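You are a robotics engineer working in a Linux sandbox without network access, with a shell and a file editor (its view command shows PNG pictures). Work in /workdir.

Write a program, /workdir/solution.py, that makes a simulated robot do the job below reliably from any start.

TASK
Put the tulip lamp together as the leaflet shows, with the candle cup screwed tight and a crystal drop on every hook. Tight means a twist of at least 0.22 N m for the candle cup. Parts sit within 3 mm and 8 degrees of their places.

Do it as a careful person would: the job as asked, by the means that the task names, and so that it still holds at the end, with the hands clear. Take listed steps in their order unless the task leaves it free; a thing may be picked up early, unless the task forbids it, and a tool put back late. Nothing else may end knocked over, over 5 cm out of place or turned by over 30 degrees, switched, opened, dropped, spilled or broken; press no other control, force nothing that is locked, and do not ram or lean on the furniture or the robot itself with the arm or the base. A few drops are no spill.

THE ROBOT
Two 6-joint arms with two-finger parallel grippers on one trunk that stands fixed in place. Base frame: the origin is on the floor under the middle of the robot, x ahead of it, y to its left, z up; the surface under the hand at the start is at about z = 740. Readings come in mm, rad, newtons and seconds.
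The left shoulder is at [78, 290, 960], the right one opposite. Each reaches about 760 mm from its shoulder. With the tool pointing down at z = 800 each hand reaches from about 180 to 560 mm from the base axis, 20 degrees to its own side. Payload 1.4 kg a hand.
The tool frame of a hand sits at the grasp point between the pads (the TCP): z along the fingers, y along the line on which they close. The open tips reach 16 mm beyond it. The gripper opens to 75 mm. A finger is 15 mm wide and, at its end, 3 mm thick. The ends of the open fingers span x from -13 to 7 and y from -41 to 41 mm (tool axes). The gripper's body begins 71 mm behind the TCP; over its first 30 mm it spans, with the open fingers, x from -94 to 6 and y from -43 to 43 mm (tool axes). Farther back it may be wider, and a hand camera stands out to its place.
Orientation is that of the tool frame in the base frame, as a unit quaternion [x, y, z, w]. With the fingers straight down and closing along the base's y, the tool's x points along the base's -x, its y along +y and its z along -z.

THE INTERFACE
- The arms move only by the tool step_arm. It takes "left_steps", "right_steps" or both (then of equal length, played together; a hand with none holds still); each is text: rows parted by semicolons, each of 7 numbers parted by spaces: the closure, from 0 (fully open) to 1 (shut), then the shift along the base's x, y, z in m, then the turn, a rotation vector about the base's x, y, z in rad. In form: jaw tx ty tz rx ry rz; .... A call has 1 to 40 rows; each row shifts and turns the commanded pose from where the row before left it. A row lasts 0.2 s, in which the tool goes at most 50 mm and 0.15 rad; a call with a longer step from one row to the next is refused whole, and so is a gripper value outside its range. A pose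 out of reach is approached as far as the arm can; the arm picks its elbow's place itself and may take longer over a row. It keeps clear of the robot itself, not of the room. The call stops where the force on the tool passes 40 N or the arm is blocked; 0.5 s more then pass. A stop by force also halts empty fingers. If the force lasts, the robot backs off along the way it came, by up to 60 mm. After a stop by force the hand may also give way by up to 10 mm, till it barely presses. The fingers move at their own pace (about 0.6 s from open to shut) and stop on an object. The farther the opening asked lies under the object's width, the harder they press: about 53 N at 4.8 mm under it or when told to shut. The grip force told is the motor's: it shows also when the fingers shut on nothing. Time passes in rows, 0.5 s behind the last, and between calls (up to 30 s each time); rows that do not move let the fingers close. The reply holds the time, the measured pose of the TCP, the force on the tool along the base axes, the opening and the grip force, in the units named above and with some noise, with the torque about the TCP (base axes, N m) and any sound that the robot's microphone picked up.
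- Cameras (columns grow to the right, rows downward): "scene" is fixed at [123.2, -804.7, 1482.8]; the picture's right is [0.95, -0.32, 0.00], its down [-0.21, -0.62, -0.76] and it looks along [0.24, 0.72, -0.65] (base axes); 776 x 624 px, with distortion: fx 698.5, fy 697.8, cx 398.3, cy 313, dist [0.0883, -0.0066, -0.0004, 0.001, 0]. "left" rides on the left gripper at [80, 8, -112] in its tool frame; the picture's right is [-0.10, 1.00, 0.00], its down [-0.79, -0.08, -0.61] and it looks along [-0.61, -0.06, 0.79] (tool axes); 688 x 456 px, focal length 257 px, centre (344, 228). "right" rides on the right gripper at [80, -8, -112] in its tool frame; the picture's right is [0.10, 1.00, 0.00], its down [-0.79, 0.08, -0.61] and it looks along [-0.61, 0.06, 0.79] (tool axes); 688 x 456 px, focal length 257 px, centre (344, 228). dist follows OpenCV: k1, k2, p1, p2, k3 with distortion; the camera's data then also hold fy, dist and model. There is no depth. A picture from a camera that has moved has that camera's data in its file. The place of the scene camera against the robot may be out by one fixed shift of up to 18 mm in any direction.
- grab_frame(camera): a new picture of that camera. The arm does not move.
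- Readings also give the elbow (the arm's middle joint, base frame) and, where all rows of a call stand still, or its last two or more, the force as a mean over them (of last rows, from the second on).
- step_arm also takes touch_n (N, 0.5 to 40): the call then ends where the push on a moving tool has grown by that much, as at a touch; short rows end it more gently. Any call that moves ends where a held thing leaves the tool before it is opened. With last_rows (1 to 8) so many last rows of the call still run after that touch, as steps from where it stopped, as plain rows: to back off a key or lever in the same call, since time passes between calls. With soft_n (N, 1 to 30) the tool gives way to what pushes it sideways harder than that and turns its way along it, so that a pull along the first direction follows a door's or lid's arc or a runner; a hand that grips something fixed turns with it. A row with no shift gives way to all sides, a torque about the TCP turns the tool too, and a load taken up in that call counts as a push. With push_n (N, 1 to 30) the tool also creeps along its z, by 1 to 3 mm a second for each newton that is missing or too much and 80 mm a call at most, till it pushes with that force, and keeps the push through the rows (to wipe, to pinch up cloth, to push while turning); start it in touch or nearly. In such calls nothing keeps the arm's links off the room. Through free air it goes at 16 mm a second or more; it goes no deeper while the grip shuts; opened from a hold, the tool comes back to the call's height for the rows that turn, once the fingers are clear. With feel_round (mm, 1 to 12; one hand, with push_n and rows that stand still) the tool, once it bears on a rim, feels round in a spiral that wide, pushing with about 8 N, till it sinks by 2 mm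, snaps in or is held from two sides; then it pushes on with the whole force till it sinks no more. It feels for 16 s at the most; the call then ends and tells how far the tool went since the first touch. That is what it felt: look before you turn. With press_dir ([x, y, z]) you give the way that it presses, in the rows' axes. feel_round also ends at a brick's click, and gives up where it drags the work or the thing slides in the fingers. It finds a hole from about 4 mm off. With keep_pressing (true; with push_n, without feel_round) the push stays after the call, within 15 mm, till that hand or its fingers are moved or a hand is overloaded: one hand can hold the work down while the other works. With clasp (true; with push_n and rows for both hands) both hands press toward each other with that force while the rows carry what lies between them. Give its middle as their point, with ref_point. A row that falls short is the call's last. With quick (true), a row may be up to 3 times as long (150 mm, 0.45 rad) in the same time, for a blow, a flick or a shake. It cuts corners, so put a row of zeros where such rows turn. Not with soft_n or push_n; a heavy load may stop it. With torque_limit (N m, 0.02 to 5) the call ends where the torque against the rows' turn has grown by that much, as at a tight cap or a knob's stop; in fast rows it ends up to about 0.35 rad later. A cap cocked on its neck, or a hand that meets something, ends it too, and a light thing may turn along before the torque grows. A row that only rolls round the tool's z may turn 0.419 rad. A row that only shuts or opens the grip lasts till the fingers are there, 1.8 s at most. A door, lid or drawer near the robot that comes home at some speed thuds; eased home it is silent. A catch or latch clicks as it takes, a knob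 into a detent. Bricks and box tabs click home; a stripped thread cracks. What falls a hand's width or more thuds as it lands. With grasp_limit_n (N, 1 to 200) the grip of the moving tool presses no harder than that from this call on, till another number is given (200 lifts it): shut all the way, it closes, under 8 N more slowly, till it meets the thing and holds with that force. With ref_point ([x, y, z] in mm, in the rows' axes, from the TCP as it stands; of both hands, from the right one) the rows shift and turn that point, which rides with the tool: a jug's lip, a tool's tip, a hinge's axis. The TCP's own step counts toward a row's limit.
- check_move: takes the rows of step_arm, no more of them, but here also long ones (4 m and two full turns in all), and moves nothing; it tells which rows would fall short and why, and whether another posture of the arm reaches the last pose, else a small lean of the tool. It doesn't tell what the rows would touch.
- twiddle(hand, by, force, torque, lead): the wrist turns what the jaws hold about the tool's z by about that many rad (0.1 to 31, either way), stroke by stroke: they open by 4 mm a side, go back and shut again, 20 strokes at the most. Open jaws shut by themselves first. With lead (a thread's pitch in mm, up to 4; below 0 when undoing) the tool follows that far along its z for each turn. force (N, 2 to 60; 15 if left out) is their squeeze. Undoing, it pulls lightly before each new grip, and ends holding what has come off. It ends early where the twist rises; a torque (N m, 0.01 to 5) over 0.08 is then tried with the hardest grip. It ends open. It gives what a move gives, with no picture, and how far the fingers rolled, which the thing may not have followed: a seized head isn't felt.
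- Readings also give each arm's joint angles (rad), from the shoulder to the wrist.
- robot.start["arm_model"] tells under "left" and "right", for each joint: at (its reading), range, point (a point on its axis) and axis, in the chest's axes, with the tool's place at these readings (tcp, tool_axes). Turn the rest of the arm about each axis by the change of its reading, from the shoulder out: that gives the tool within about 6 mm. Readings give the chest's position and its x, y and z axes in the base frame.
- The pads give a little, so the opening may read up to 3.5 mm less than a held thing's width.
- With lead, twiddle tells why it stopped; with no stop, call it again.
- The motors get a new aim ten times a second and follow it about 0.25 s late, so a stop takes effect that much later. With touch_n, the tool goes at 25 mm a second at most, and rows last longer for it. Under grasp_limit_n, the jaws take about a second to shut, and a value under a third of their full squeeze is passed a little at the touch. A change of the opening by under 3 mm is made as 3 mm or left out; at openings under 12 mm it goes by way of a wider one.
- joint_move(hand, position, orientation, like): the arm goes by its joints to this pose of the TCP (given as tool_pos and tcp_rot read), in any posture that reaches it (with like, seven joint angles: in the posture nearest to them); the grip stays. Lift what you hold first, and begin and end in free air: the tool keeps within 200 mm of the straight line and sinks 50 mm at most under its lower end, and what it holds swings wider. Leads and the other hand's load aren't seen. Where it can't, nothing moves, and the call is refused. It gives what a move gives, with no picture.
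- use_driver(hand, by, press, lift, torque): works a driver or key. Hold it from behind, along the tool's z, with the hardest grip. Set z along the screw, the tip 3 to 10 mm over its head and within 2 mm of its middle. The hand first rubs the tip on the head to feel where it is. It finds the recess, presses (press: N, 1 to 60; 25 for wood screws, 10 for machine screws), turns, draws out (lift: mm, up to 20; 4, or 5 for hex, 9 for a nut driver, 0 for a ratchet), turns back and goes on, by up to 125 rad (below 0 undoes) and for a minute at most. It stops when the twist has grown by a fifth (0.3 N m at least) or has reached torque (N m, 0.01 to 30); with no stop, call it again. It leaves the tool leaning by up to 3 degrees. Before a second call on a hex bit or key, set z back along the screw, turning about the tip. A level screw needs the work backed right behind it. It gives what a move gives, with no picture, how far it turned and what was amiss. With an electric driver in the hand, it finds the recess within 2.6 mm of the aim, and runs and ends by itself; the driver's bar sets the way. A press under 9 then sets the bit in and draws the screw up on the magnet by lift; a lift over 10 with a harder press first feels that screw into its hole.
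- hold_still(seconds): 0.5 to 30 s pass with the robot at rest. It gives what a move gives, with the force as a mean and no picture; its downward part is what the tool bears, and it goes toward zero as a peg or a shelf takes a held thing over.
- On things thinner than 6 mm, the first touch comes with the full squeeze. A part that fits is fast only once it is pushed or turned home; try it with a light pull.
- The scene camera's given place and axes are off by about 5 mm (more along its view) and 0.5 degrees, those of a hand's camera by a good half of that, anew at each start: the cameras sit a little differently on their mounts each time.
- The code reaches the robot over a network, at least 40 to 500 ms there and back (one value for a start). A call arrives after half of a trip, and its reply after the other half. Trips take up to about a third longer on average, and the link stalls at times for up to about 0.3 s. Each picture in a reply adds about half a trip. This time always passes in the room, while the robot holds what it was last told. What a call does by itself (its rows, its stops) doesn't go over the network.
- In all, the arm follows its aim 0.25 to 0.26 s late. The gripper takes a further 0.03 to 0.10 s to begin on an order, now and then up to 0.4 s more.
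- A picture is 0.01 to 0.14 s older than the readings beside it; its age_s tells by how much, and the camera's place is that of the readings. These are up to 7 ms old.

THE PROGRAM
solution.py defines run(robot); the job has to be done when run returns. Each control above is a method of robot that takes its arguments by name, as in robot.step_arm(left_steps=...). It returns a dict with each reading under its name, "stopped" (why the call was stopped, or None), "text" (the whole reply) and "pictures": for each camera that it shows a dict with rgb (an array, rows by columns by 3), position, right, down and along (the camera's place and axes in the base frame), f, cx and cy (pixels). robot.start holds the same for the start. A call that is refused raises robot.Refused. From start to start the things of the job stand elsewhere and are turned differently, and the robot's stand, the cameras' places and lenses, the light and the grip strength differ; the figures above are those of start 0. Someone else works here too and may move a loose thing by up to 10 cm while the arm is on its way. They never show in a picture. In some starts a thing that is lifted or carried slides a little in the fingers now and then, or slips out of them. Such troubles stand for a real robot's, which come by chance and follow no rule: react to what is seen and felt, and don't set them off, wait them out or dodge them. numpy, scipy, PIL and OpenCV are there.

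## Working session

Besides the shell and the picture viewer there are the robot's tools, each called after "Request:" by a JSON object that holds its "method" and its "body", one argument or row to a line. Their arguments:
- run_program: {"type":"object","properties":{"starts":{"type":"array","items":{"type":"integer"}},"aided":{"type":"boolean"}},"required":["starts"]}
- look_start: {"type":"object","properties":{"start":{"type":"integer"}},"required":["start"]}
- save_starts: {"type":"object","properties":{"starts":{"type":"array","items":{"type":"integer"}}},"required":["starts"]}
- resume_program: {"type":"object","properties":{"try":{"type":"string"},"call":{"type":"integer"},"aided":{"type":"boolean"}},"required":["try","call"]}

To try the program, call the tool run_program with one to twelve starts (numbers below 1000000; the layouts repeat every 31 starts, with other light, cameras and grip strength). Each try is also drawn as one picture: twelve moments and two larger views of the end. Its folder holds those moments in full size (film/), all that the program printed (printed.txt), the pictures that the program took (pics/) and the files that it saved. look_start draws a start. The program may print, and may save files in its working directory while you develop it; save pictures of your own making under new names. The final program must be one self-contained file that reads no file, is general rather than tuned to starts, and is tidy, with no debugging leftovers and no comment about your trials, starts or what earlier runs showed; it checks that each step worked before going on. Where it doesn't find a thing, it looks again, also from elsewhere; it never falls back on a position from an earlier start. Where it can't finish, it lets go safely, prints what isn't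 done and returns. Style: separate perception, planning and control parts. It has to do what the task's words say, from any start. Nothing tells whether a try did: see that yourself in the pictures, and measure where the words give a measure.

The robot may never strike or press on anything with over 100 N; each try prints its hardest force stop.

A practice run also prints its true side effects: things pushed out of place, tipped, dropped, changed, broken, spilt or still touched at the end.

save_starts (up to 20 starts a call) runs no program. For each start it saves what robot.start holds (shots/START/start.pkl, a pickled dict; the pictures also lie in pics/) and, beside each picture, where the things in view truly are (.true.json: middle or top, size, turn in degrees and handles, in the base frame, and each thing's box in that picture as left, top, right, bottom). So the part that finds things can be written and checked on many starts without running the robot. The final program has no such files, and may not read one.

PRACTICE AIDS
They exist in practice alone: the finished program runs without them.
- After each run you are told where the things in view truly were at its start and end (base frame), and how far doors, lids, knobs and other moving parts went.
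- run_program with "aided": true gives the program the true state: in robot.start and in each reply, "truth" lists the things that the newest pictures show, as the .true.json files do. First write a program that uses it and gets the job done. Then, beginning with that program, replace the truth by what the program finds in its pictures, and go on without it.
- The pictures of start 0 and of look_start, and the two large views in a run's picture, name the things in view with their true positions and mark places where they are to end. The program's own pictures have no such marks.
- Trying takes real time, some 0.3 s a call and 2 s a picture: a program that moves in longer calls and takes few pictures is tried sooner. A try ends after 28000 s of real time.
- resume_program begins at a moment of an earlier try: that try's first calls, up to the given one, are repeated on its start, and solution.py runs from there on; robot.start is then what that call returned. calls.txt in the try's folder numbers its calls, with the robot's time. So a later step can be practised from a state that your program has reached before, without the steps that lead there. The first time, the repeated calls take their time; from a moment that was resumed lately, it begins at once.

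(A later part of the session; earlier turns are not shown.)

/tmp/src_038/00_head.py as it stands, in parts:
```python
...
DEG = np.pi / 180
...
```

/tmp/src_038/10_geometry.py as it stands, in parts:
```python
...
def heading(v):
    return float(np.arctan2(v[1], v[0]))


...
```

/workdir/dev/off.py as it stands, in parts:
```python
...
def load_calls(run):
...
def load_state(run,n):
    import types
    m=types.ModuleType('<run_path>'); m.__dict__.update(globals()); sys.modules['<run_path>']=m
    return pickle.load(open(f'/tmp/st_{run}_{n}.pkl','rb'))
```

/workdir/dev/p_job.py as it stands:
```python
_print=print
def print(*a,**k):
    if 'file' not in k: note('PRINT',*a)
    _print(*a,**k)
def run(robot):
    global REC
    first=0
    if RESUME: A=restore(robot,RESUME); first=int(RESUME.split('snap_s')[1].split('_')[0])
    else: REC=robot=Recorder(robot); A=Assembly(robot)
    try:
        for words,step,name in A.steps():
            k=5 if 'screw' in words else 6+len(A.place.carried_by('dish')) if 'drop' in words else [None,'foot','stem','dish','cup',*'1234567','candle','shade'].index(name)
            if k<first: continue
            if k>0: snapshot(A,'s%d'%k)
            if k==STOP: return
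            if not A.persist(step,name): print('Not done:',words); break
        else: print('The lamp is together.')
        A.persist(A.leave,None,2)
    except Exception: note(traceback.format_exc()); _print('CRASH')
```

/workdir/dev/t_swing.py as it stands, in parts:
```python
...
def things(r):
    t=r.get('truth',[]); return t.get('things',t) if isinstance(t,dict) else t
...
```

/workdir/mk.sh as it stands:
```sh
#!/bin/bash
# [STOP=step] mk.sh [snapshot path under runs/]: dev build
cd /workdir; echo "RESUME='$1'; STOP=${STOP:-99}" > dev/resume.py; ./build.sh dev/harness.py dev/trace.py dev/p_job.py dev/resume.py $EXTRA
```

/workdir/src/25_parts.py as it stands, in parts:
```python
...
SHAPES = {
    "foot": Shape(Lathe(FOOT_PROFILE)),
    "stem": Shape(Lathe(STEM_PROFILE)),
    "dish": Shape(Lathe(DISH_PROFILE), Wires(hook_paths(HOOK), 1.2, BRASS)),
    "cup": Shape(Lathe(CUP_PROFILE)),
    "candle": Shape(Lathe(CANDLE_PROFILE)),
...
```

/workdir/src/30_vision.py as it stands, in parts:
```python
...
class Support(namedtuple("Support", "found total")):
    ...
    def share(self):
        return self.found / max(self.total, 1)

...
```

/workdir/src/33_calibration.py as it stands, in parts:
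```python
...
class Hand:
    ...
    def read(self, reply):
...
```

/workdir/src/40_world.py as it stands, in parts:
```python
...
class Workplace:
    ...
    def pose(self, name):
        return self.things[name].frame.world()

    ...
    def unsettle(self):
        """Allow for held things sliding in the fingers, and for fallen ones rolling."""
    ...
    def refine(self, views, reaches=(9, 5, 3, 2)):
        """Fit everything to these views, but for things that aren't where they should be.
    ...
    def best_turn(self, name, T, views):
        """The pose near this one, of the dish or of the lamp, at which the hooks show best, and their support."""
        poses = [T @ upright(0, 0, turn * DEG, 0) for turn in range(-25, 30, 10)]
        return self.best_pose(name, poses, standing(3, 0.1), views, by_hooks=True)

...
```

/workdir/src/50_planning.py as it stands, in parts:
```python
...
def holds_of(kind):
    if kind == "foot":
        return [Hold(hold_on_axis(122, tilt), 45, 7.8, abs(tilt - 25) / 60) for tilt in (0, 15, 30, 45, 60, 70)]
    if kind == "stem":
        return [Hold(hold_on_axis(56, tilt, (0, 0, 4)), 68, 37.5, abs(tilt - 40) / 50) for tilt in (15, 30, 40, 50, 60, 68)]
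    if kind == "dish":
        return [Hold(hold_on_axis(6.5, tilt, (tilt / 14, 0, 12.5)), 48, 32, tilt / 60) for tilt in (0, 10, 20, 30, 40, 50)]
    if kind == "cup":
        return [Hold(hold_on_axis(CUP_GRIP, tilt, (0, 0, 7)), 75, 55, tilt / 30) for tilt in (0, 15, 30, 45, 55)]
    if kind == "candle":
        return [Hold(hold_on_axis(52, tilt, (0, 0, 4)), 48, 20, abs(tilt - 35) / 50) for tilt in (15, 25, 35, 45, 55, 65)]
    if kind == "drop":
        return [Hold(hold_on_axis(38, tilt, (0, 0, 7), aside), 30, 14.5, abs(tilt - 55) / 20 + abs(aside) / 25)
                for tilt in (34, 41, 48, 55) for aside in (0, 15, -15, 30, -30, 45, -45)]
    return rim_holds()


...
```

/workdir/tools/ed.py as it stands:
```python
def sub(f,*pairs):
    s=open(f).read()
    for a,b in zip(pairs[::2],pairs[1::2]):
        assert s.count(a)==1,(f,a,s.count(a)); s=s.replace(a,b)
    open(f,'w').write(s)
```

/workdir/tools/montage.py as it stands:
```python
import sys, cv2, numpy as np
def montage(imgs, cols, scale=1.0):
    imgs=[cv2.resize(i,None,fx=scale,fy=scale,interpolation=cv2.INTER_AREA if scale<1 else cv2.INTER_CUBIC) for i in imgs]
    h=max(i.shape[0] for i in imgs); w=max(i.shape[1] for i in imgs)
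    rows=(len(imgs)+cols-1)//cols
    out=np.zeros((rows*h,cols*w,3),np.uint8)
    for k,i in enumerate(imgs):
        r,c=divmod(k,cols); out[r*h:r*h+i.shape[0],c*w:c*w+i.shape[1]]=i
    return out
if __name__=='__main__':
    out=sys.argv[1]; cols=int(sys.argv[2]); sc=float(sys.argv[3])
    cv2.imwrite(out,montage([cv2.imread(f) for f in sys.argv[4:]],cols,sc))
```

```bash
cd /workdir && python3 dev/replay.py 045_start199 95;  python3 dev/replay.py 045_start199 126 128 153; cat > /tmp/c.py <<'EOF'
exec(open('/workdir/dev/off.py').read())
for n,k in ((95,2),(126,1),(128,1),(153,1)):
    A,V=load_state('045_start199',n)
    V=V[-k:]; place=A.place; place.things['dish'].shape=SHAPES['dish']
    for h in place.hands: h.calibration.stops=h.kinematics.range
    place.unsettle(); s=place.refine(V); print(n,{k:(round(v.share(),2),int(v.total)) for k,v in s.items() if v.total>20}, round(heading(place.pose('dish')[:,0])/DEG%60))
    if n in (126,128):
        T,sup=place.best_turn('dish',place.pose('dish'),V); print('   ',sup,round(heading(T[:,0])/DEG%60))
C=load_calls('runs/045_start199')
for n in (23,126,128,150,153): print(n,[(t['centre'],t['yaw']%60,t['tilt']) for t in C[n][3]['truth'] if 'dish' in t['name']])
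EOF
python3 /tmp/c.py; sed -n 108,163p runs/045_start199/log.txt | grep -v -e nudge -e jaws -e park | cut -c1-170;  python3 dev/ov.py 045_start199 2.6 2 94,stem,110 95,stem,110
```

```text
saved
saved
95 {'foot': (np.float64(0.51), 362), 'shade': (np.float64(0.5), 136), 'dish': (np.float64(0.77), 82), 'stem': (np.float64(0.37), 199), 'block': (np.float64(0.59), 46), 'candle': (np.float64(0.53), 59)} 39
126 {'dish': (np.float64(0.69), 292), 'rack': (np.float64(0.71), 467), 'cup': (np.float64(0.56), 422), 'drop 1': (np.float64(0.66), 50), 'drop 2': (np.float64(0.64), 54), 'drop 3': (np.float64(0.66), 111), 'drop 4': (np.float64(0.64), 81), 'drop 5': (np.float64(0.8), 77), 'drop 6': (np.float64(0.87), 33), 'hooks': (np.float64(0.8), 49)} 20
    Support(found=np.float64(38.45419692993164), total=np.float64(49.0)) 20
128 {'dish': (np.float64(0.62), 366), 'rack': (np.float64(0.67), 326), 'cup': (np.float64(0.58), 200), 'drop 3': (np.float64(0.65), 114), 'drop 4': (np.float64(0.78), 66), 'drop 5': (np.float64(0.59), 63), 'drop 6': (np.float64(0.7), 34), 'hooks': (np.float64(0.74), 83)} 20
    Support(found=np.float64(64.85089111328125), total=np.float64(83.0)) 20
153 {'dish': (np.float64(0.4), 351), 'rack': (np.float64(0.75), 508), 'cup': (np.float64(0.52), 206), 'drop 3': (np.float64(0.72), 120), 'drop 4': (np.float64(0.77), 71), 'drop 5': (np.float64(0.76), 100), 'drop 6': (np.float64(0.75), 116), 'hooks': (np.float64(0.11), 83)} 20
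23 [([698.0, -21.0, 747.0], 39.0, 0)]
126 [([594.0, -119.0, 747.0], 20.0, 0)]
128 [([594.0, -119.0, 747.0], 20.0, 0)]
150 [([594.0, -119.0, 747.0], 20.0, 0)]
153 [([595.0, -120.0, 773.0], 35.0, 1)]
  86   203s   69c   look LR ra:75/195 st:68/262 ho:78/21 | stem[  0.5   0.4 158.4] lean0.9 TRUE c[1. 0.] z159.0 t1 ft0
  86   203s   69c   trim R 0.14
  87   207s   69c   follow R miss[ 0.  -0.3  2.5] q[ 0 -6  5 -3  1  0] bias[ -1   3 -14 -18   3  -1] load[52 34 14 -1] F[-3 -4 -1] 
  89   207s   69c   look LR sh:67/153 ra:76/195 st:68/263 ho:78/21 | stem[ -0.2  -0.9 142. ] lean1.2 TRUE c[ 1. -1.] z142.0 t1 ft0
  90   213s   70c  follow R miss[-2.8 -0.7 -3.6] q[  4  -3  18 -11   6  -5] bias[ -1   3 -14 -18   3  -1] load[52 34 15 -1] F[-1  0  0] 
  90   213s   70c  let_go R foot [..6]
  93   218s   70c   follow R miss[-5.6 -4.1 -8.4] q[ 4 -3 13 26  4  2] bias[ -1   2 -10 -13   3  -1] load[0 0 0 0] F[0 1 0] 
  95   218s   70c   search foot False 
  95   218s   70c  look LR fo:49/363 st:36/198 ho:74/16 | stem[ 2.1  1.  28.8] lean1.8 TRUE c[ 0. -1.] z30.0 t0 ft0
  95   218s   70c  !! fit the stem doesn't sit in its place
  95   218s   70c PRINT Trouble: the stem doesn't sit in its place
  95   218s   70c recover stem
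  95   218s   70c  back_out
  96   220s   70c  seek stem
  97   224s   71c   follow L miss[ 0.7 -0.6 -0.6] q[ 4  1  1 -4  6  4] bias[2 0 1 2 2 0] load[0 0 0 0] F[-1  0  0] 
  98   229s   71c   follow R miss[-6.1 -3.9 -4.3] q[ 4  4  3 26 -2  4] bias[ 0  2 -9 -7  2  0] load[0 0 0 0] F[ 0 -2 -1] 
 101   229s   74c    search stem False 
 101   229s   74c   relocate stem True [490. 228. 768.]
 101   229s   74c  seek foot
 104   229s   76c    search foot True [489. 228.]
 104   229s   76c   relocate foot True [489. 228. 740.]
 104   229s   77c fit stem
 104   229s   77c fit dish
 104   229s   77c  bring dish
 104   229s   77c   make_handy dish
 104   229s   78c    pick_up dish [..8]
 104   229s   78c     approach dish Pick(right,tilt40,az0) [..1]
 106   244s   78c      follow R miss[-5.4  1.4 -5.4] q[ 6  1 12  4  3  2] bias[ 2  2 -5 -6  3  1] load[0 0 0 0] F[ 0 -1  0] 
 107   244s   78c      look R di:61/209 ho:62/50 | stem[ 0.6  0.  28.4] lean0.4 TRUE c[ 0. -1.] z30.0 t0 ft0
 108   248s   78c      follow R miss[-2.4  0.1 -3.3] q[ 1 -2 14 -7 -4 -5] bias[ 3  2  1 -9  3  1] load[0 0 0 0] F[-3 -1 -1] 
 109   248s   79c      look R di:51/191 ho:53/49 | stem[ 0.6  0.  28.4] lean0.4 TRUE c[ 0. -1.] z30.0 t0 ft0
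 110   250s   79c      follow R miss[-2.2 -0.7 -4.2] q[ 0  3  6 -1 -1 -1] bias[ 3  3  3 -9  3  1] load[0 0 0 0] F[-3  0  1] 
 111   251s   79c      trim R 0.70
 113   255s   79c     follow R miss[2.2 0.6 5.5] q[-1 -5 -7  2 -1  0] bias[  3   1   0 -12   3   1] load[40 25 10  2] F[-2  0 -2] 
 114   255s   79c     look R di:59/156 ho:51/42 | dish[ 204.7 -248.2   24.5] lean1.7 TRUE c[ 204. -248.] z24.0 t1 ft0
 114   255s   79c    set_down dish R
 115   260s   79c     follow R miss[-1.7 -0.5  0.7] q[-1 -6  6  3 -3 -1] bias[  2  -1   2 -11   2   1] load[32 22 11  0] F[ 1  0 -1] 
 116   260s   80c      search_in_hand INHAND dish False 0.55
 116   260s   80c     look R sh:76/156 di:54/155 ra:74/429 cu:79/282 dr3:76/176 dr6:79/171 ho:48/42 | dish[ 100.9 -347.4   30.7] lean0.5 TRUE c[ 102. -346.] z28.0 t1 ft0
 117   263s   80c     follow R miss[-1.7 -0.5 -1.7] q[ 1  1  2  4  1 -2] bias[  2  -1   2 -11   2   1] load[32 22 11  0] F[ 0  1 -2] 
 118   266s   80c     follow R miss[-0.6 -0.6 -2.1] q[ 0  5  0  0  1 -4] bias[  2  -1   2 -11   2   1] load[32 21 11  0] F[0 0 1] 
 118   266s   80c     let_go R None [..6]
 121   270s   80c      follow R miss[-2.4 -0.7 -1.8] q[1 0 4 4 4 1] bias[  2  -1   4 -10   2   1] load[0 0 0 0] F[ 2  0 -1] 
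 122   270s   80c     look R di:64/216 ra:68/504 cu:85/260 dr3:70/244 dr6:75/164 ho:75/52 | stem[ 0.6  0.  28.5] lean0.4 TRUE c[ 0. -1.] z30.0 t0 ft0
 122   270s   80c   pick_up dish
 122   270s   80c    approach dish Pick(left,tilt50,az0) [..1]
 124   277s   81c      follow R miss[-0.9  2.   1. ] q[ 6 -3 -1  7  1  8] bias[ 4 -2  3 -7  3  3] load[0 0 0 0] F[-1 -1 -2] 
 125   283s   81c     follow L miss[2.  2.1 1.5] q[-5 -2  0  1 -3 -3] bias[ 0 -1  1  2  1 -1] load[0 0 0 0] F[-2  0 -1] 
```

View /workdir/view/m.png

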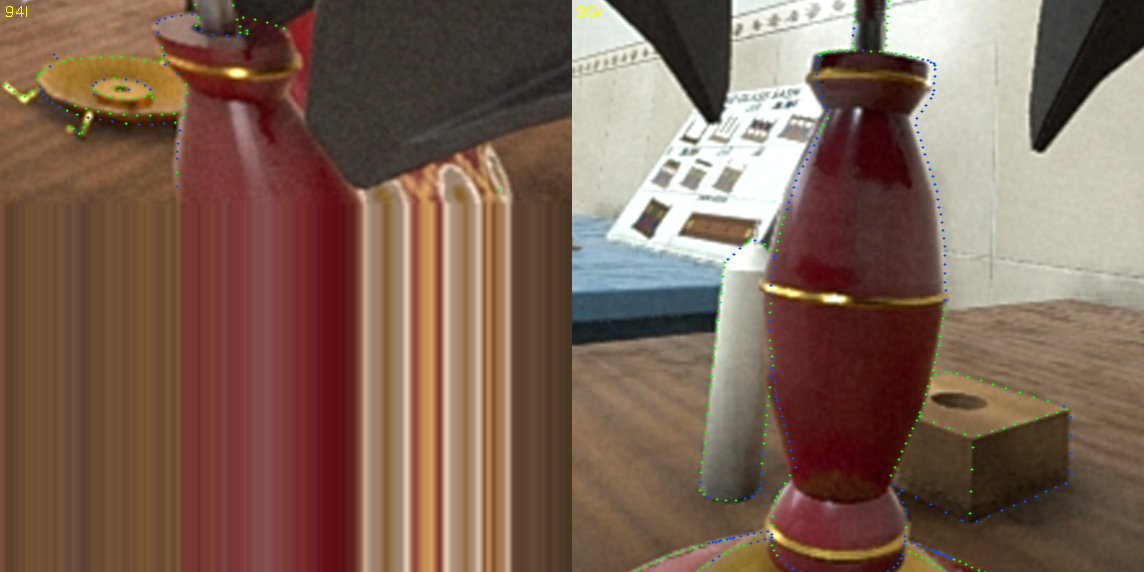

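```bash
cd /workdir && python3 - <<'EOF'
import sys; sys.path.insert(0,'tools')
from ed import sub
sub('src/50_planning.py','48, 32, tilt / 60) for tilt in (0, 10, 20, 30, 40, 50)]','48, 32, (tilt / 40) ** 2) for tilt in range(0, 51, 10)]')
EOF
grep -n "hook_support\|search_turn" dev/trace.py dev/p_job.py; ./mk.sh; timeout 500 tools/dry 13 23 2>&1 | tail -12; ./mk.sh
```

```text
dev/trace.py:97:def _st(self,views,before,f=Workplace.search_turn):
dev/trace.py:101:Workplace.search_turn=_st
2971 solution.py
13 fo:R60 @484,224 17c st:R60 di:R40* di:L50 cu:L30 (L0 210) D D T120 D D T120 D D ca:L45 sh:L34 607s 158c
23 fo:R30 @455,-75 36c st:L40 di:R20 cu:R55 (R15 200) dr:R41/0 dr:R48/0 T120 D D T120 D D ca:L45 sh:R28 562s 305c
2971 solution.py
```

Request:
{"method": "run_program", "body": {
  "starts": [230,240,217,236,222,229,218,247,225,231],
  "aided": true
}}

```text
start 230: the program ran to its end; ended at 1295 s after 633 calls; force stops 0; side effects: none; picture: runs/046_start230/film.png
truly, at the start (base frame, mm): lamp foot middle [762.0, -322.0, 816.0], turned -99.0 degrees; lamp stem middle [744.0, -202.0, 790.0], turned -5.0 degrees; drip dish middle [698.0, -21.0, 747.0], turned -21.0 degrees; crystal drop middle [497.0, -250.0, 782.0], turned -2.0 degrees; crystal drop middle [494.0, -320.0, 782.0], turned -2.0 degrees; crystal drop middle [492.0, -390.0, 782.0], turned -2.0 degrees; crystal drop middle [567.0, -252.0, 782.0], turned -2.0 degrees; crystal drop middle [564.0, -322.0, 782.0], turned -2.0 degrees; crystal drop middle [561.0, -392.0, 782.0], turned -2.0 degrees; stub candle middle [531.0, 323.0, 780.0], turned 12.0 degrees; tulip shade middle [536.0, 88.0, 801.0], turned -71.0 degrees; candle cup middle [482.0, -72.0, 760.0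], turned 148.0 degrees; prism rack middle [529.0, -321.0, 754.0], turned -92.0 degrees
truly, at the end (base frame, mm): lamp foot middle [472.0, 251.0, 816.0], turned -150.0 degrees; lamp stem middle [472.0, 251.0, 820.0], turned -47.0 degrees; drip dish middle [472.0, 251.0, 877.0], turned -108.0 degrees; crystal drop middle [529.0, 264.0, 839.0], turned -167.0 degrees; crystal drop middle [511.0, 208.0, 839.0], turned 133.0 degrees; crystal drop middle [455.0, 196.0, 839.0], turned 74.0 degrees; crystal drop middle [416.0, 239.0, 839.0], turned 14.0 degrees; crystal drop middle [433.0, 294.0, 839.0], turned -47.0 degrees; stub candle middle [472.0, 251.0, 943.0], turned 72.0 degrees; tulip shade middle [473.0, 252.0, 964.0], turned -48.0 degrees; candle cup middle [472.0, 251.0, 900.0], turned 43.0 degrees; prism rack middle [529.0, -321.0, 754.0], turned -92.0 degrees; candle block middle [610.0, 290.0, 752.0], turned -90.0 degrees
Trouble: the stem doesn't go on
The lamp is together.

start 240: the program ran to its end; ended at 446 s after 185 calls; force stops 0; side effects: none; picture: runs/046_start240/film.png
truly, at the start (base frame, mm): lamp foot middle [419.0, -108.0, 816.0], turned 91.0 degrees; lamp stem middle [303.0, -118.0, 790.0], turned 118.0 degrees; drip dish middle [376.0, 60.0, 747.0], turned 83.0 degrees; crystal drop middle [386.0, -245.0, 782.0], turned 8.0 degrees; crystal drop middle [396.0, -314.0, 782.0], turned 8.0 degrees; crystal drop middle [405.0, -384.0, 782.0], turned 8.0 degrees; crystal drop middle [456.0, -236.0, 782.0], turned 8.0 degrees; crystal drop middle [465.0, -305.0, 782.0], turned 8.0 degrees; crystal drop middle [475.0, -374.0, 782.0], turned 8.0 degrees; stub candle middle [221.0, -116.0, 780.0], turned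 167.0 degrees; tulip shade middle [538.0, 163.0, 801.0], turned -33.0 degrees; candle cup middle [216.0, 216.0, 760.0], turned 1.0 degrees; prism rack middle [430.0, -310.0, 754.0], turned -82.0 degrees; candle block middle [360.0, 290.0, 752.0], turned -90.0 degrees; leaflet middle [644.0, -379.0, 873.0], turned -91.0 degrees
truly, at the end (base frame, mm): lamp foot middle [323.0, 186.0, 816.0], turned 125.0 degrees; lamp stem middle [324.0, 186.0, 820.0], turned 150.0 degrees; drip dish middle [323.0, 186.0, 877.0], turned 94.0 degrees; crystal drop middle [386.0, -245.0, 782.0], turned 8.0 degrees; crystal drop middle [396.0, -314.0, 782.0], turned 8.0 degrees; crystal drop middle [405.0, -384.0, 782.0], turned 8.0 degrees; crystal drop middle [456.0, -236.0, 782.0], turned 8.0 degrees; crystal drop middle [465.0, -305.0, 782.0], turned 8.0 degrees; crystal drop middle [475.0, -374.0, 782.0], turned 8.0 degrees; stub candle middle [221.0, -116.0, 780.0], turned 167.0 degrees; tulip shade middle [538.0, 163.0, 801.0], turned -33.0 degrees; candle cup middle [216.0, 216.0, 760.0], turned 1.0 degrees; candle block middle [360.0, 290.0, 752.0], turned -90.0 degrees; prism rack middle [430.0, -310.0, 754.0], turned -82.0 degrees; leaflet middle [644.0, -379.0, 873.0], turned -91.0 degrees
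Trouble: the cup is out of reach
Trouble: the cup is out of reach
Trouble: the cup is out of reach
Trouble: the cup is out of reach
Trouble: the cup is out of reach
Trouble: the cup is out of reach
Trouble: the cup is out of reach
Trouble: the cup is out of reach
Not done: put the cup on

start 217: the program ran to its end; ended at 1286 s after 483 calls; force stops 0; side effects: none; picture: runs/046_start217/film.png
truly, at the start (base frame, mm): lamp foot middle [500.0, 42.0, 816.0], turned -99.0 degrees; lamp stem middle [265.0, 216.0, 790.0], turned 54.0 degrees; drip dish middle [273.0, 32.0, 747.0], turned 25.0 degrees; crystal drop middle [390.0, -151.0, 782.0], turned -19.0 degrees; crystal drop middle [368.0, -218.0, 782.0], turned -19.0 degrees; crystal drop middle [345.0, -284.0, 782.0], turned -19.0 degrees; crystal drop middle [457.0, -174.0, 782.0], turned -19.0 degrees; crystal drop middle [434.0, -240.0, 782.0], turned -19.0 degrees; crystal drop middle [412.0, -306.0, 782.0], turned -19.0 degrees; stub candle middle [252.0, 338.0, 780.0], turned 146.0 degrees; tulip shade middle [543.0, 195.0, 801.0], turned -86.0 degrees; candle cup middle [420.0, 181.0, 760.0], turned -102.0 degrees; candle block middle [360.0, 340.0, 752.0], turned -90.0 degrees; prism rack middle [401.0, -229.0, 754.0], turned -109.0 degrees; leaflet middle [639.0, -342.0, 873.0], turned -91.0 degrees
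truly, at the end (base frame, mm): lamp foot middle [460.0, 65.0, 816.0], turned -56.0 degrees; lamp stem middle [459.0, 65.0, 820.0], turned 21.0 degrees; drip dish middle [460.0, 65.0, 877.0], turned 89.0 degrees; crystal drop middle [510.0, 92.0, 839.0], turned -148.0 degrees; crystal drop middle [458.0, 7.0, 839.0], turned 91.0 degrees; crystal drop middle [509.0, 34.0, 839.0], turned 150.0 degrees; crystal drop middle [408.0, 37.0, 839.0], turned 29.0 degrees; crystal drop middle [410.0, 94.0, 839.0], turned -30.0 degrees; crystal drop middle [461.0, 123.0, 839.0], turned -89.0 degrees; tulip shade middle [461.0, 65.0, 964.0], turned -94.0 degrees; candle cup middle [460.0, 65.0, 900.0], turned -34.0 degrees; candle block middle [360.0, 340.0, 752.0], turned -90.0 degrees; prism rack middle [400.0, -228.0, 754.0], turned -109.0 degrees; leaflet middle [639.0, -342.0, 873.0], turned -91.0 degrees
Trouble: the drop 1 has missed its hook
The lamp is together.

start 236: the program ran to its end; ended at 1165 s after 502 calls; force stops 0; side effects: none; picture: runs/046_start236/film.png
truly, at the start (base frame, mm): lamp foot middle [482.0, -119.0, 816.0], turned -93.0 degrees; lamp stem middle [613.0, -176.0, 790.0], turned 144.0 degrees; drip dish middle [557.0, 56.0, 747.0], turned -174.0 degrees; crystal drop middle [378.0, -309.0, 782.0], turned 28.0 degrees; crystal drop middle [411.0, -370.0, 782.0], turned 28.0 degrees; crystal drop middle [445.0, -432.0, 782.0], turned 28.0 degrees; crystal drop middle [440.0, -275.0, 782.0], turned 28.0 degrees; crystal drop middle [473.0, -337.0, 782.0], turned 28.0 degrees; crystal drop middle [506.0, -399.0, 782.0], turned 28.0 degrees; stub candle middle [622.0, 303.0, 780.0], turned 173.0 degrees;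 tulip shade middle [751.0, 110.0, 801.0], turned -144.0 degrees; candle cup middle [388.0, 310.0, 760.0], turned -146.0 degrees; prism rack middle [442.0, -354.0, 754.0], turned -62.0 degrees; candle block middle [510.0, 340.0, 752.0], turned -90.0 degrees
truly, at the end (base frame, mm): lamp foot middle [389.0, 124.0, 816.0], turned -113.0 degrees; lamp stem middle [389.0, 124.0, 820.0], turned 131.0 degrees; drip dish middle [389.0, 123.0, 877.0], turned 168.0 degrees; crystal drop middle [446.0, 112.0, 839.0], turned 170.0 degrees; crystal drop middle [428.0, 167.0, 839.0], turned -131.0 degrees; crystal drop middle [333.0, 135.0, 839.0], turned -11.0 degrees; crystal drop middle [372.0, 179.0, 839.0], turned -71.0 degrees; crystal drop middle [351.0, 80.0, 839.0], turned 49.0 degrees; crystal drop middle [408.0, 69.0, 839.0], turned 108.0 degrees; tulip shade middle [390.0, 125.0, 964.0], turned -128.0 degrees; candle cup middle [389.0, 124.0, 900.0], turned -152.0 degrees; prism rack middle [442.0, -353.0, 754.0], turned -62.0 degrees; candle block middle [510.0, 340.0, 752.0], turned -90.0 degrees
Trouble: the foot slipped out
The lamp is together.

start 222: the program ran to its end; ended at 1060 s after 486 calls; force stops 0; side effects: none; picture: runs/046_start222/film.png
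truly, at the start (base frame, mm): lamp foot middle [654.0, 14.0, 816.0], turned -11.0 degrees; lamp stem middle [467.0, 322.0, 790.0], turned 135.0 degrees; drip dish middle [491.0, 148.0, 747.0], turned -1.0 degrees; crystal drop middle [473.0, -238.0, 782.0], turned -6.0 degrees; crystal drop middle [465.0, -308.0, 782.0], turned -6.0 degrees; crystal drop middle [457.0, -377.0, 782.0], turned -6.0 degrees; crystal drop middle [542.0, -246.0, 782.0], turned -6.0 degrees; crystal drop middle [535.0, -315.0, 782.0], turned -6.0 degrees; crystal drop middle [527.0, -385.0, 782.0], turned -6.0 degrees; stub candle middle [659.0, 202.0, 780.0], turned 6.0 degrees; tulip shade middle [811.0, 266.0, 801.0], turned 31.0 degrees; candle cup middle [462.0, -10.0, 760.0], turned 3.0 degrees; prism rack middle [500.0, -311.0, 754.0], turned -96.0 degrees; candle block middle [560.0, 340.0, 752.0], turned -90.0 degrees
truly, at the end (base frame, mm): lamp foot middle [468.0, -93.0, 816.0], turned 90.0 degrees; lamp stem middle [469.0, -93.0, 820.0], turned -146.0 degrees; drip dish middle [468.0, -92.0, 877.0], turned 86.0 degrees; crystal drop middle [472.0, -34.0, 839.0], turned -91.0 degrees; crystal drop middle [516.0, -125.0, 839.0], turned 148.0 degrees; crystal drop middle [520.0, -67.0, 839.0], turned -151.0 degrees; crystal drop middle [464.0, -150.0, 839.0], turned 87.0 degrees; crystal drop middle [420.0, -59.0, 839.0], turned -35.0 degrees; crystal drop middle [416.0, -118.0, 839.0], turned 25.0 degrees; stub candle middle [468.0, -93.0, 943.0], turned -30.0 degrees; tulip shade middle [469.0, -93.0, 964.0], turned 23.0 degrees; candle cup middle [468.0, -93.0, 900.0], turned 126.0 degrees; prism rack middle [499.0, -311.0, 754.0], turned -96.0 degrees; candle block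 middle [560.0, 340.0, 752.0], turned -90.0 degrees
Trouble: the dish slipped out
The lamp is together.

start 229: the program ran to its end; ended at 1096 s after 442 calls; force stops 0; side effects: none; picture: runs/046_start229/film.png
truly, at the start (base frame, mm): lamp foot middle [543.0, -15.0, 816.0], turned -105.0 degrees; lamp stem middle [378.0, 201.0, 790.0], turned 13.0 degrees; drip dish middle [361.0, -30.0, 747.0], turned 23.0 degrees; crystal drop middle [385.0, -200.0, 782.0], turned -19.0 degrees; crystal drop middle [362.0, -266.0, 782.0], turned -19.0 degrees; crystal drop middle [339.0, -332.0, 782.0], turned -19.0 degrees; crystal drop middle [451.0, -223.0, 782.0], turned -19.0 degrees; crystal drop middle [428.0, -289.0, 782.0], turned -19.0 degrees; crystal drop middle [405.0, -355.0, 782.0], turned -19.0 degrees; stub candle middle [642.0, 12.0, 780.0], turned 172.0 degrees; tulip shade middle [641.0, 184.0, 801.0], turned 107.0 degrees; candle cup middle [368.0, 313.0, 760.0], turned -29.0 degrees; prism rack middle [395.0, -278.0, 754.0], turned -109.0 degrees; candle block middle [460.0, 340.0, 752.0], turned -90.0 degrees
truly, at the end (base frame, mm): lamp foot middle [422.0, 116.0, 816.0], turned -11.0 degrees; lamp stem middle [422.0, 115.0, 820.0], turned 106.0 degrees; drip dish middle [422.0, 116.0, 877.0], turned 109.0 degrees; crystal drop middle [479.0, 105.0, 839.0], turned 170.0 degrees; crystal drop middle [460.0, 160.0, 839.0], turned -129.0 degrees; crystal drop middle [403.0, 171.0, 839.0], turned -70.0 degrees; crystal drop middle [442.0, 62.0, 839.0], turned 110.0 degrees; crystal drop middle [385.0, 72.0, 839.0], turned 49.0 degrees; crystal drop middle [365.0, 127.0, 839.0], turned -10.0 degrees; stub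 candle middle [423.0, 116.0, 943.0], turned -166.0 degrees; tulip shade middle [422.0, 116.0, 964.0], turned 94.0 degrees; candle cup middle [422.0, 116.0, 900.0], turned -6.0 degrees; prism rack middle [395.0, -277.0, 754.0], turned -109.0 degrees; candle block middle [460.0, 340.0, 752.0], turned -90.0 degrees
The lamp is together.

start 218: the program ran to its end; ended at 1052 s after 470 calls; force stops 0; side effects: none; picture: runs/046_start218/film.png
truly, at the start (base frame, mm): lamp foot middle [564.0, -89.0, 816.0], turned 173.0 degrees; lamp stem middle [483.0, 98.0, 790.0], turned 134.0 degrees; drip dish middle [330.0, 28.0, 747.0], turned -111.0 degrees; crystal drop middle [364.0, -190.0, 782.0], turned 4.0 degrees; crystal drop middle [368.0, -260.0, 782.0], turned 4.0 degrees; crystal drop middle [373.0, -330.0, 782.0], turned 4.0 degrees; crystal drop middle [434.0, -186.0, 782.0], turned 4.0 degrees; crystal drop middle [438.0, -256.0, 782.0], turned 4.0 degrees; crystal drop middle [443.0, -326.0, 782.0], turned 4.0 degrees; stub candle middle [448.0, 284.0, 780.0], turned 117.0 degrees; tulip shade middle [548.0, 395.0, 801.0], turned -6.0 degrees; candle cup middle [519.0, 21.0, 760.0], turned -176.0 degrees; candle block middle [410.0, 390.0, 752.0], turned -90.0 degrees; prism rack middle [403.0, -258.0, 754.0], turned -86.0 degrees
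truly, at the end (base frame, mm): lamp foot middle [325.0, 214.0, 816.0], turned 117.0 degrees; lamp stem middle [326.0, 215.0, 820.0], turned 29.0 degrees; drip dish middle [326.0, 214.0, 877.0], turned -161.0 degrees; crystal drop middle [381.0, 233.0, 839.0], turned -158.0 degrees; crystal drop middle [369.0, 176.0, 839.0], turned 140.0 degrees; crystal drop middle [282.0, 252.0, 839.0], turned -40.0 degrees; crystal drop middle [271.0, 196.0, 839.0], turned 19.0 degrees; crystal drop middle [314.0, 157.0, 839.0], turned 78.0 degrees; stub candle middle [325.0, 214.0, 943.0], turned 135.0 degrees; tulip shade middle [327.0, 215.0, 964.0], turned -31.0 degrees; candle cup middle [325.0, 214.0, 900.0], turned 79.0 degrees; candle block middle [410.0, 390.0, 752.0], turned -90.0 degrees; prism rack middle [403.0, -258.0, 754.0], turned -86.0 degrees
The lamp is together.

start 247: the program ran to its end; ended at 1246 s after 563 calls; force stops 0; side effects: none; picture: runs/046_start247/film.png
truly, at the start (base frame, mm): lamp foot middle [517.0, -156.0, 816.0], turned -15.0 degrees; lamp stem middle [681.0, -142.0, 790.0], turned 169.0 degrees; drip dish middle [483.0, 30.0, 747.0], turned -146.0 degrees; crystal drop middle [383.0, -400.0, 782.0], turned 36.0 degrees; crystal drop middle [425.0, -457.0, 782.0], turned 36.0 degrees; crystal drop middle [466.0, -514.0, 782.0], turned 36.0 degrees; crystal drop middle [440.0, -359.0, 782.0], turned 36.0 degrees; crystal drop middle [481.0, -416.0, 782.0], turned 36.0 degrees; crystal drop middle [523.0, -472.0, 782.0], turned 36.0 degrees; stub candle middle [580.0, 188.0, 780.0], turned -62.0 degrees; tulip shade middle [725.0, -48.0, 801.0], turned -176.0 degrees; candle cup middle [353.0,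 -110.0, 760.0], turned -87.0 degrees; prism rack middle [453.0, -436.0, 754.0], turned -54.0 degrees; candle block middle [510.0, 190.0, 752.0], turned -90.0 degrees
truly, at the end (base frame, mm): lamp foot middle [381.0, 149.0, 816.0], turned -81.0 degrees; lamp stem middle [381.0, 148.0, 820.0], turned 103.0 degrees; drip dish middle [381.0, 148.0, 877.0], turned 107.0 degrees; crystal drop middle [437.0, 135.0, 839.0], turned 168.0 degrees; crystal drop middle [419.0, 191.0, 839.0], turned -131.0 degrees; crystal drop middle [324.0, 162.0, 839.0], turned -13.0 degrees; crystal drop middle [363.0, 204.0, 839.0], turned -70.0 degrees; crystal drop middle [342.0, 105.0, 839.0], turned 53.0 degrees; crystal drop middle [398.0, 93.0, 839.0], turned 107.0 degrees; stub candle middle [381.0, 149.0, 943.0], turned -39.0 degrees; tulip shade middle [382.0, 148.0, 964.0], turned -167.0 degrees; candle cup middle [381.0, 149.0, 900.0], turned -178.0 degrees; prism rack middle [453.0, -436.0, 754.0], turned -54.0 degrees; candle block middle [510.0, 190.0, 752.0], turned -90.0 degrees
Trouble: the drop 3 isn't where it was
Trouble: the shade slipped out
Trouble: the shade isn't where it was put
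The lamp is together.

start 225: the program ran to its end; ended at 1196 s after 495 calls; force stops 0; side effects: none; picture: runs/046_start225/film.png
truly, at the start (base frame, mm): lamp foot middle [606.0, -233.0, 816.0], turned 71.0 degrees; lamp stem middle [532.0, 56.0, 790.0], turned -83.0 degrees; drip dish middle [391.0, 52.0, 747.0], turned -91.0 degrees; crystal drop middle [357.0, -318.0, 782.0], turned -10.0 degrees; crystal drop middle [345.0, -387.0, 782.0], turned -10.0 degrees; crystal drop middle [332.0, -455.0, 782.0], turned -10.0 degrees; crystal drop middle [426.0, -330.0, 782.0], turned -10.0 degrees; crystal drop middle [413.0, -399.0, 782.0], turned -10.0 degrees; crystal drop middle [401.0, -468.0, 782.0], turned -10.0 degrees; stub candle middle [488.0, 139.0, 780.0], turned -7.0 degrees; tulip shade middle [665.0, 144.0, 801.0], turned -55.0 degrees; candle cup middle [508.0, 342.0, 760.0], turned -180.0 degrees; prism rack middle [379.0, -393.0, 754.0], turned -100.0 degrees; candle block middle [460.0, 240.0, 752.0], turned -90.0 degrees
truly, at the end (base frame, mm): lamp foot middle [339.0, 260.0, 816.0], turned 37.0 degrees; lamp stem middle [339.0, 259.0, 820.0], turned -132.0 degrees; drip dish middle [339.0, 259.0, 877.0], turned -154.0 degrees; crystal drop middle [391.0, 285.0, 839.0], turned -153.0 degrees; crystal drop middle [387.0, 227.0, 839.0], turned 147.0 degrees; crystal drop middle [335.0, 202.0, 839.0], turned 87.0 degrees; crystal drop middle [287.0, 234.0, 839.0], turned 27.0 degrees; crystal drop middle [291.0, 292.0, 839.0], turned -33.0 degrees; tulip shade middle [340.0, 259.0, 964.0], turned -30.0 degrees; candle cup middle [339.0, 260.0, 900.0], turned 92.0 degrees; prism rack middle [379.0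, -393.0, 754.0], turned -100.0 degrees; candle block middle [460.0, 240.0, 752.0], turned -90.0 degrees
Trouble: the lamp has been moved
The lamp is together.

start 231: the program ran to its end; ended at 1198 s after 445 calls; force stops 0; side effects: none; picture: runs/046_start231/film.png
truly, at the start (base frame, mm): lamp foot middle [484.0, 61.0, 816.0], turned -87.0 degrees; lamp stem middle [487.0, 420.0, 790.0], turned -123.0 degrees; drip dish middle [297.0, 166.0, 747.0], turned -161.0 degrees; crystal drop middle [384.0, -147.0, 782.0], turned -21.0 degrees; crystal drop middle [358.0, -212.0, 782.0], turned -21.0 degrees; crystal drop middle [333.0, -278.0, 782.0], turned -21.0 degrees; crystal drop middle [449.0, -172.0, 782.0], turned -21.0 degrees; crystal drop middle [424.0, -238.0, 782.0], turned -21.0 degrees; crystal drop middle [398.0, -303.0, 782.0], turned -21.0 degrees; stub candle middle [677.0, 241.0, 780.0], turned -44.0 degrees; tulip shade middle [479.0, 219.0, 801.0], turned 47.0 degrees; candle cup middle [356.0, 339.0, 760.0], turned -68.0 degrees; prism rack middle [391.0, -225.0, 754.0], turned -111.0 degrees; leaflet middle [681.0, -288.0, 873.0], turned -106.0 degrees; candle block middle [360.0, 440.0, 752.0], turned -90.0 degrees
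truly, at the end (base frame, mm): lamp foot middle [387.0, 28.0, 816.0], turned 56.0 degrees; lamp stem middle [387.0, 29.0, 820.0], turned -43.0 degrees; drip dish middle [386.0, 28.0, 877.0], turned 38.0 degrees; crystal drop middle [340.0, -7.0, 839.0], turned 38.0 degrees; crystal drop middle [333.0, 50.0, 839.0], turned -19.0 degrees; crystal drop middle [379.0, 86.0, 839.0], turned -82.0 degrees; crystal drop middle [395.0, -29.0, 839.0], turned 99.0 degrees; crystal drop middle [432.0, 64.0, 839.0], turned -142.0 degrees; crystal drop middle [440.0, 7.0, 839.0], turned 159.0 degrees; tulip shade middle [386.0, 27.0, 964.0], turned 26.0 degrees; candle cup middle [387.0, 28.0, 900.0], turned -3.0 degrees; candle block middle [360.0, 440.0, 752.0], turned -90.0 degrees; prism rack middle [391.0, -224.0, 754.0], turned -111.0 degrees
The lamp is together.
```

```bash
cd /workdir && ls runs | tail -15 && wc -l src/*.py
```

```text
045_start199
045_start200
045_start205
045_start209
045_start216
046_start217
046_start218
046_start222
046_start225
046_start229
046_start230
046_start231
046_start236
046_start240
046_start247
    22 src/00_head.py
   110 src/10_geometry.py
   245 src/20_shapes.py
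    77 src/25_parts.py
   141 src/27_robot.py
   287 src/30_vision.py
   135 src/33_calibration.py
   157 src/35_search.py
   334 src/40_world.py
   556 src/50_planning.py
   168 src/60_control.py
   298 src/70_skills.py
   272 src/80_job.py
  2802 total
```

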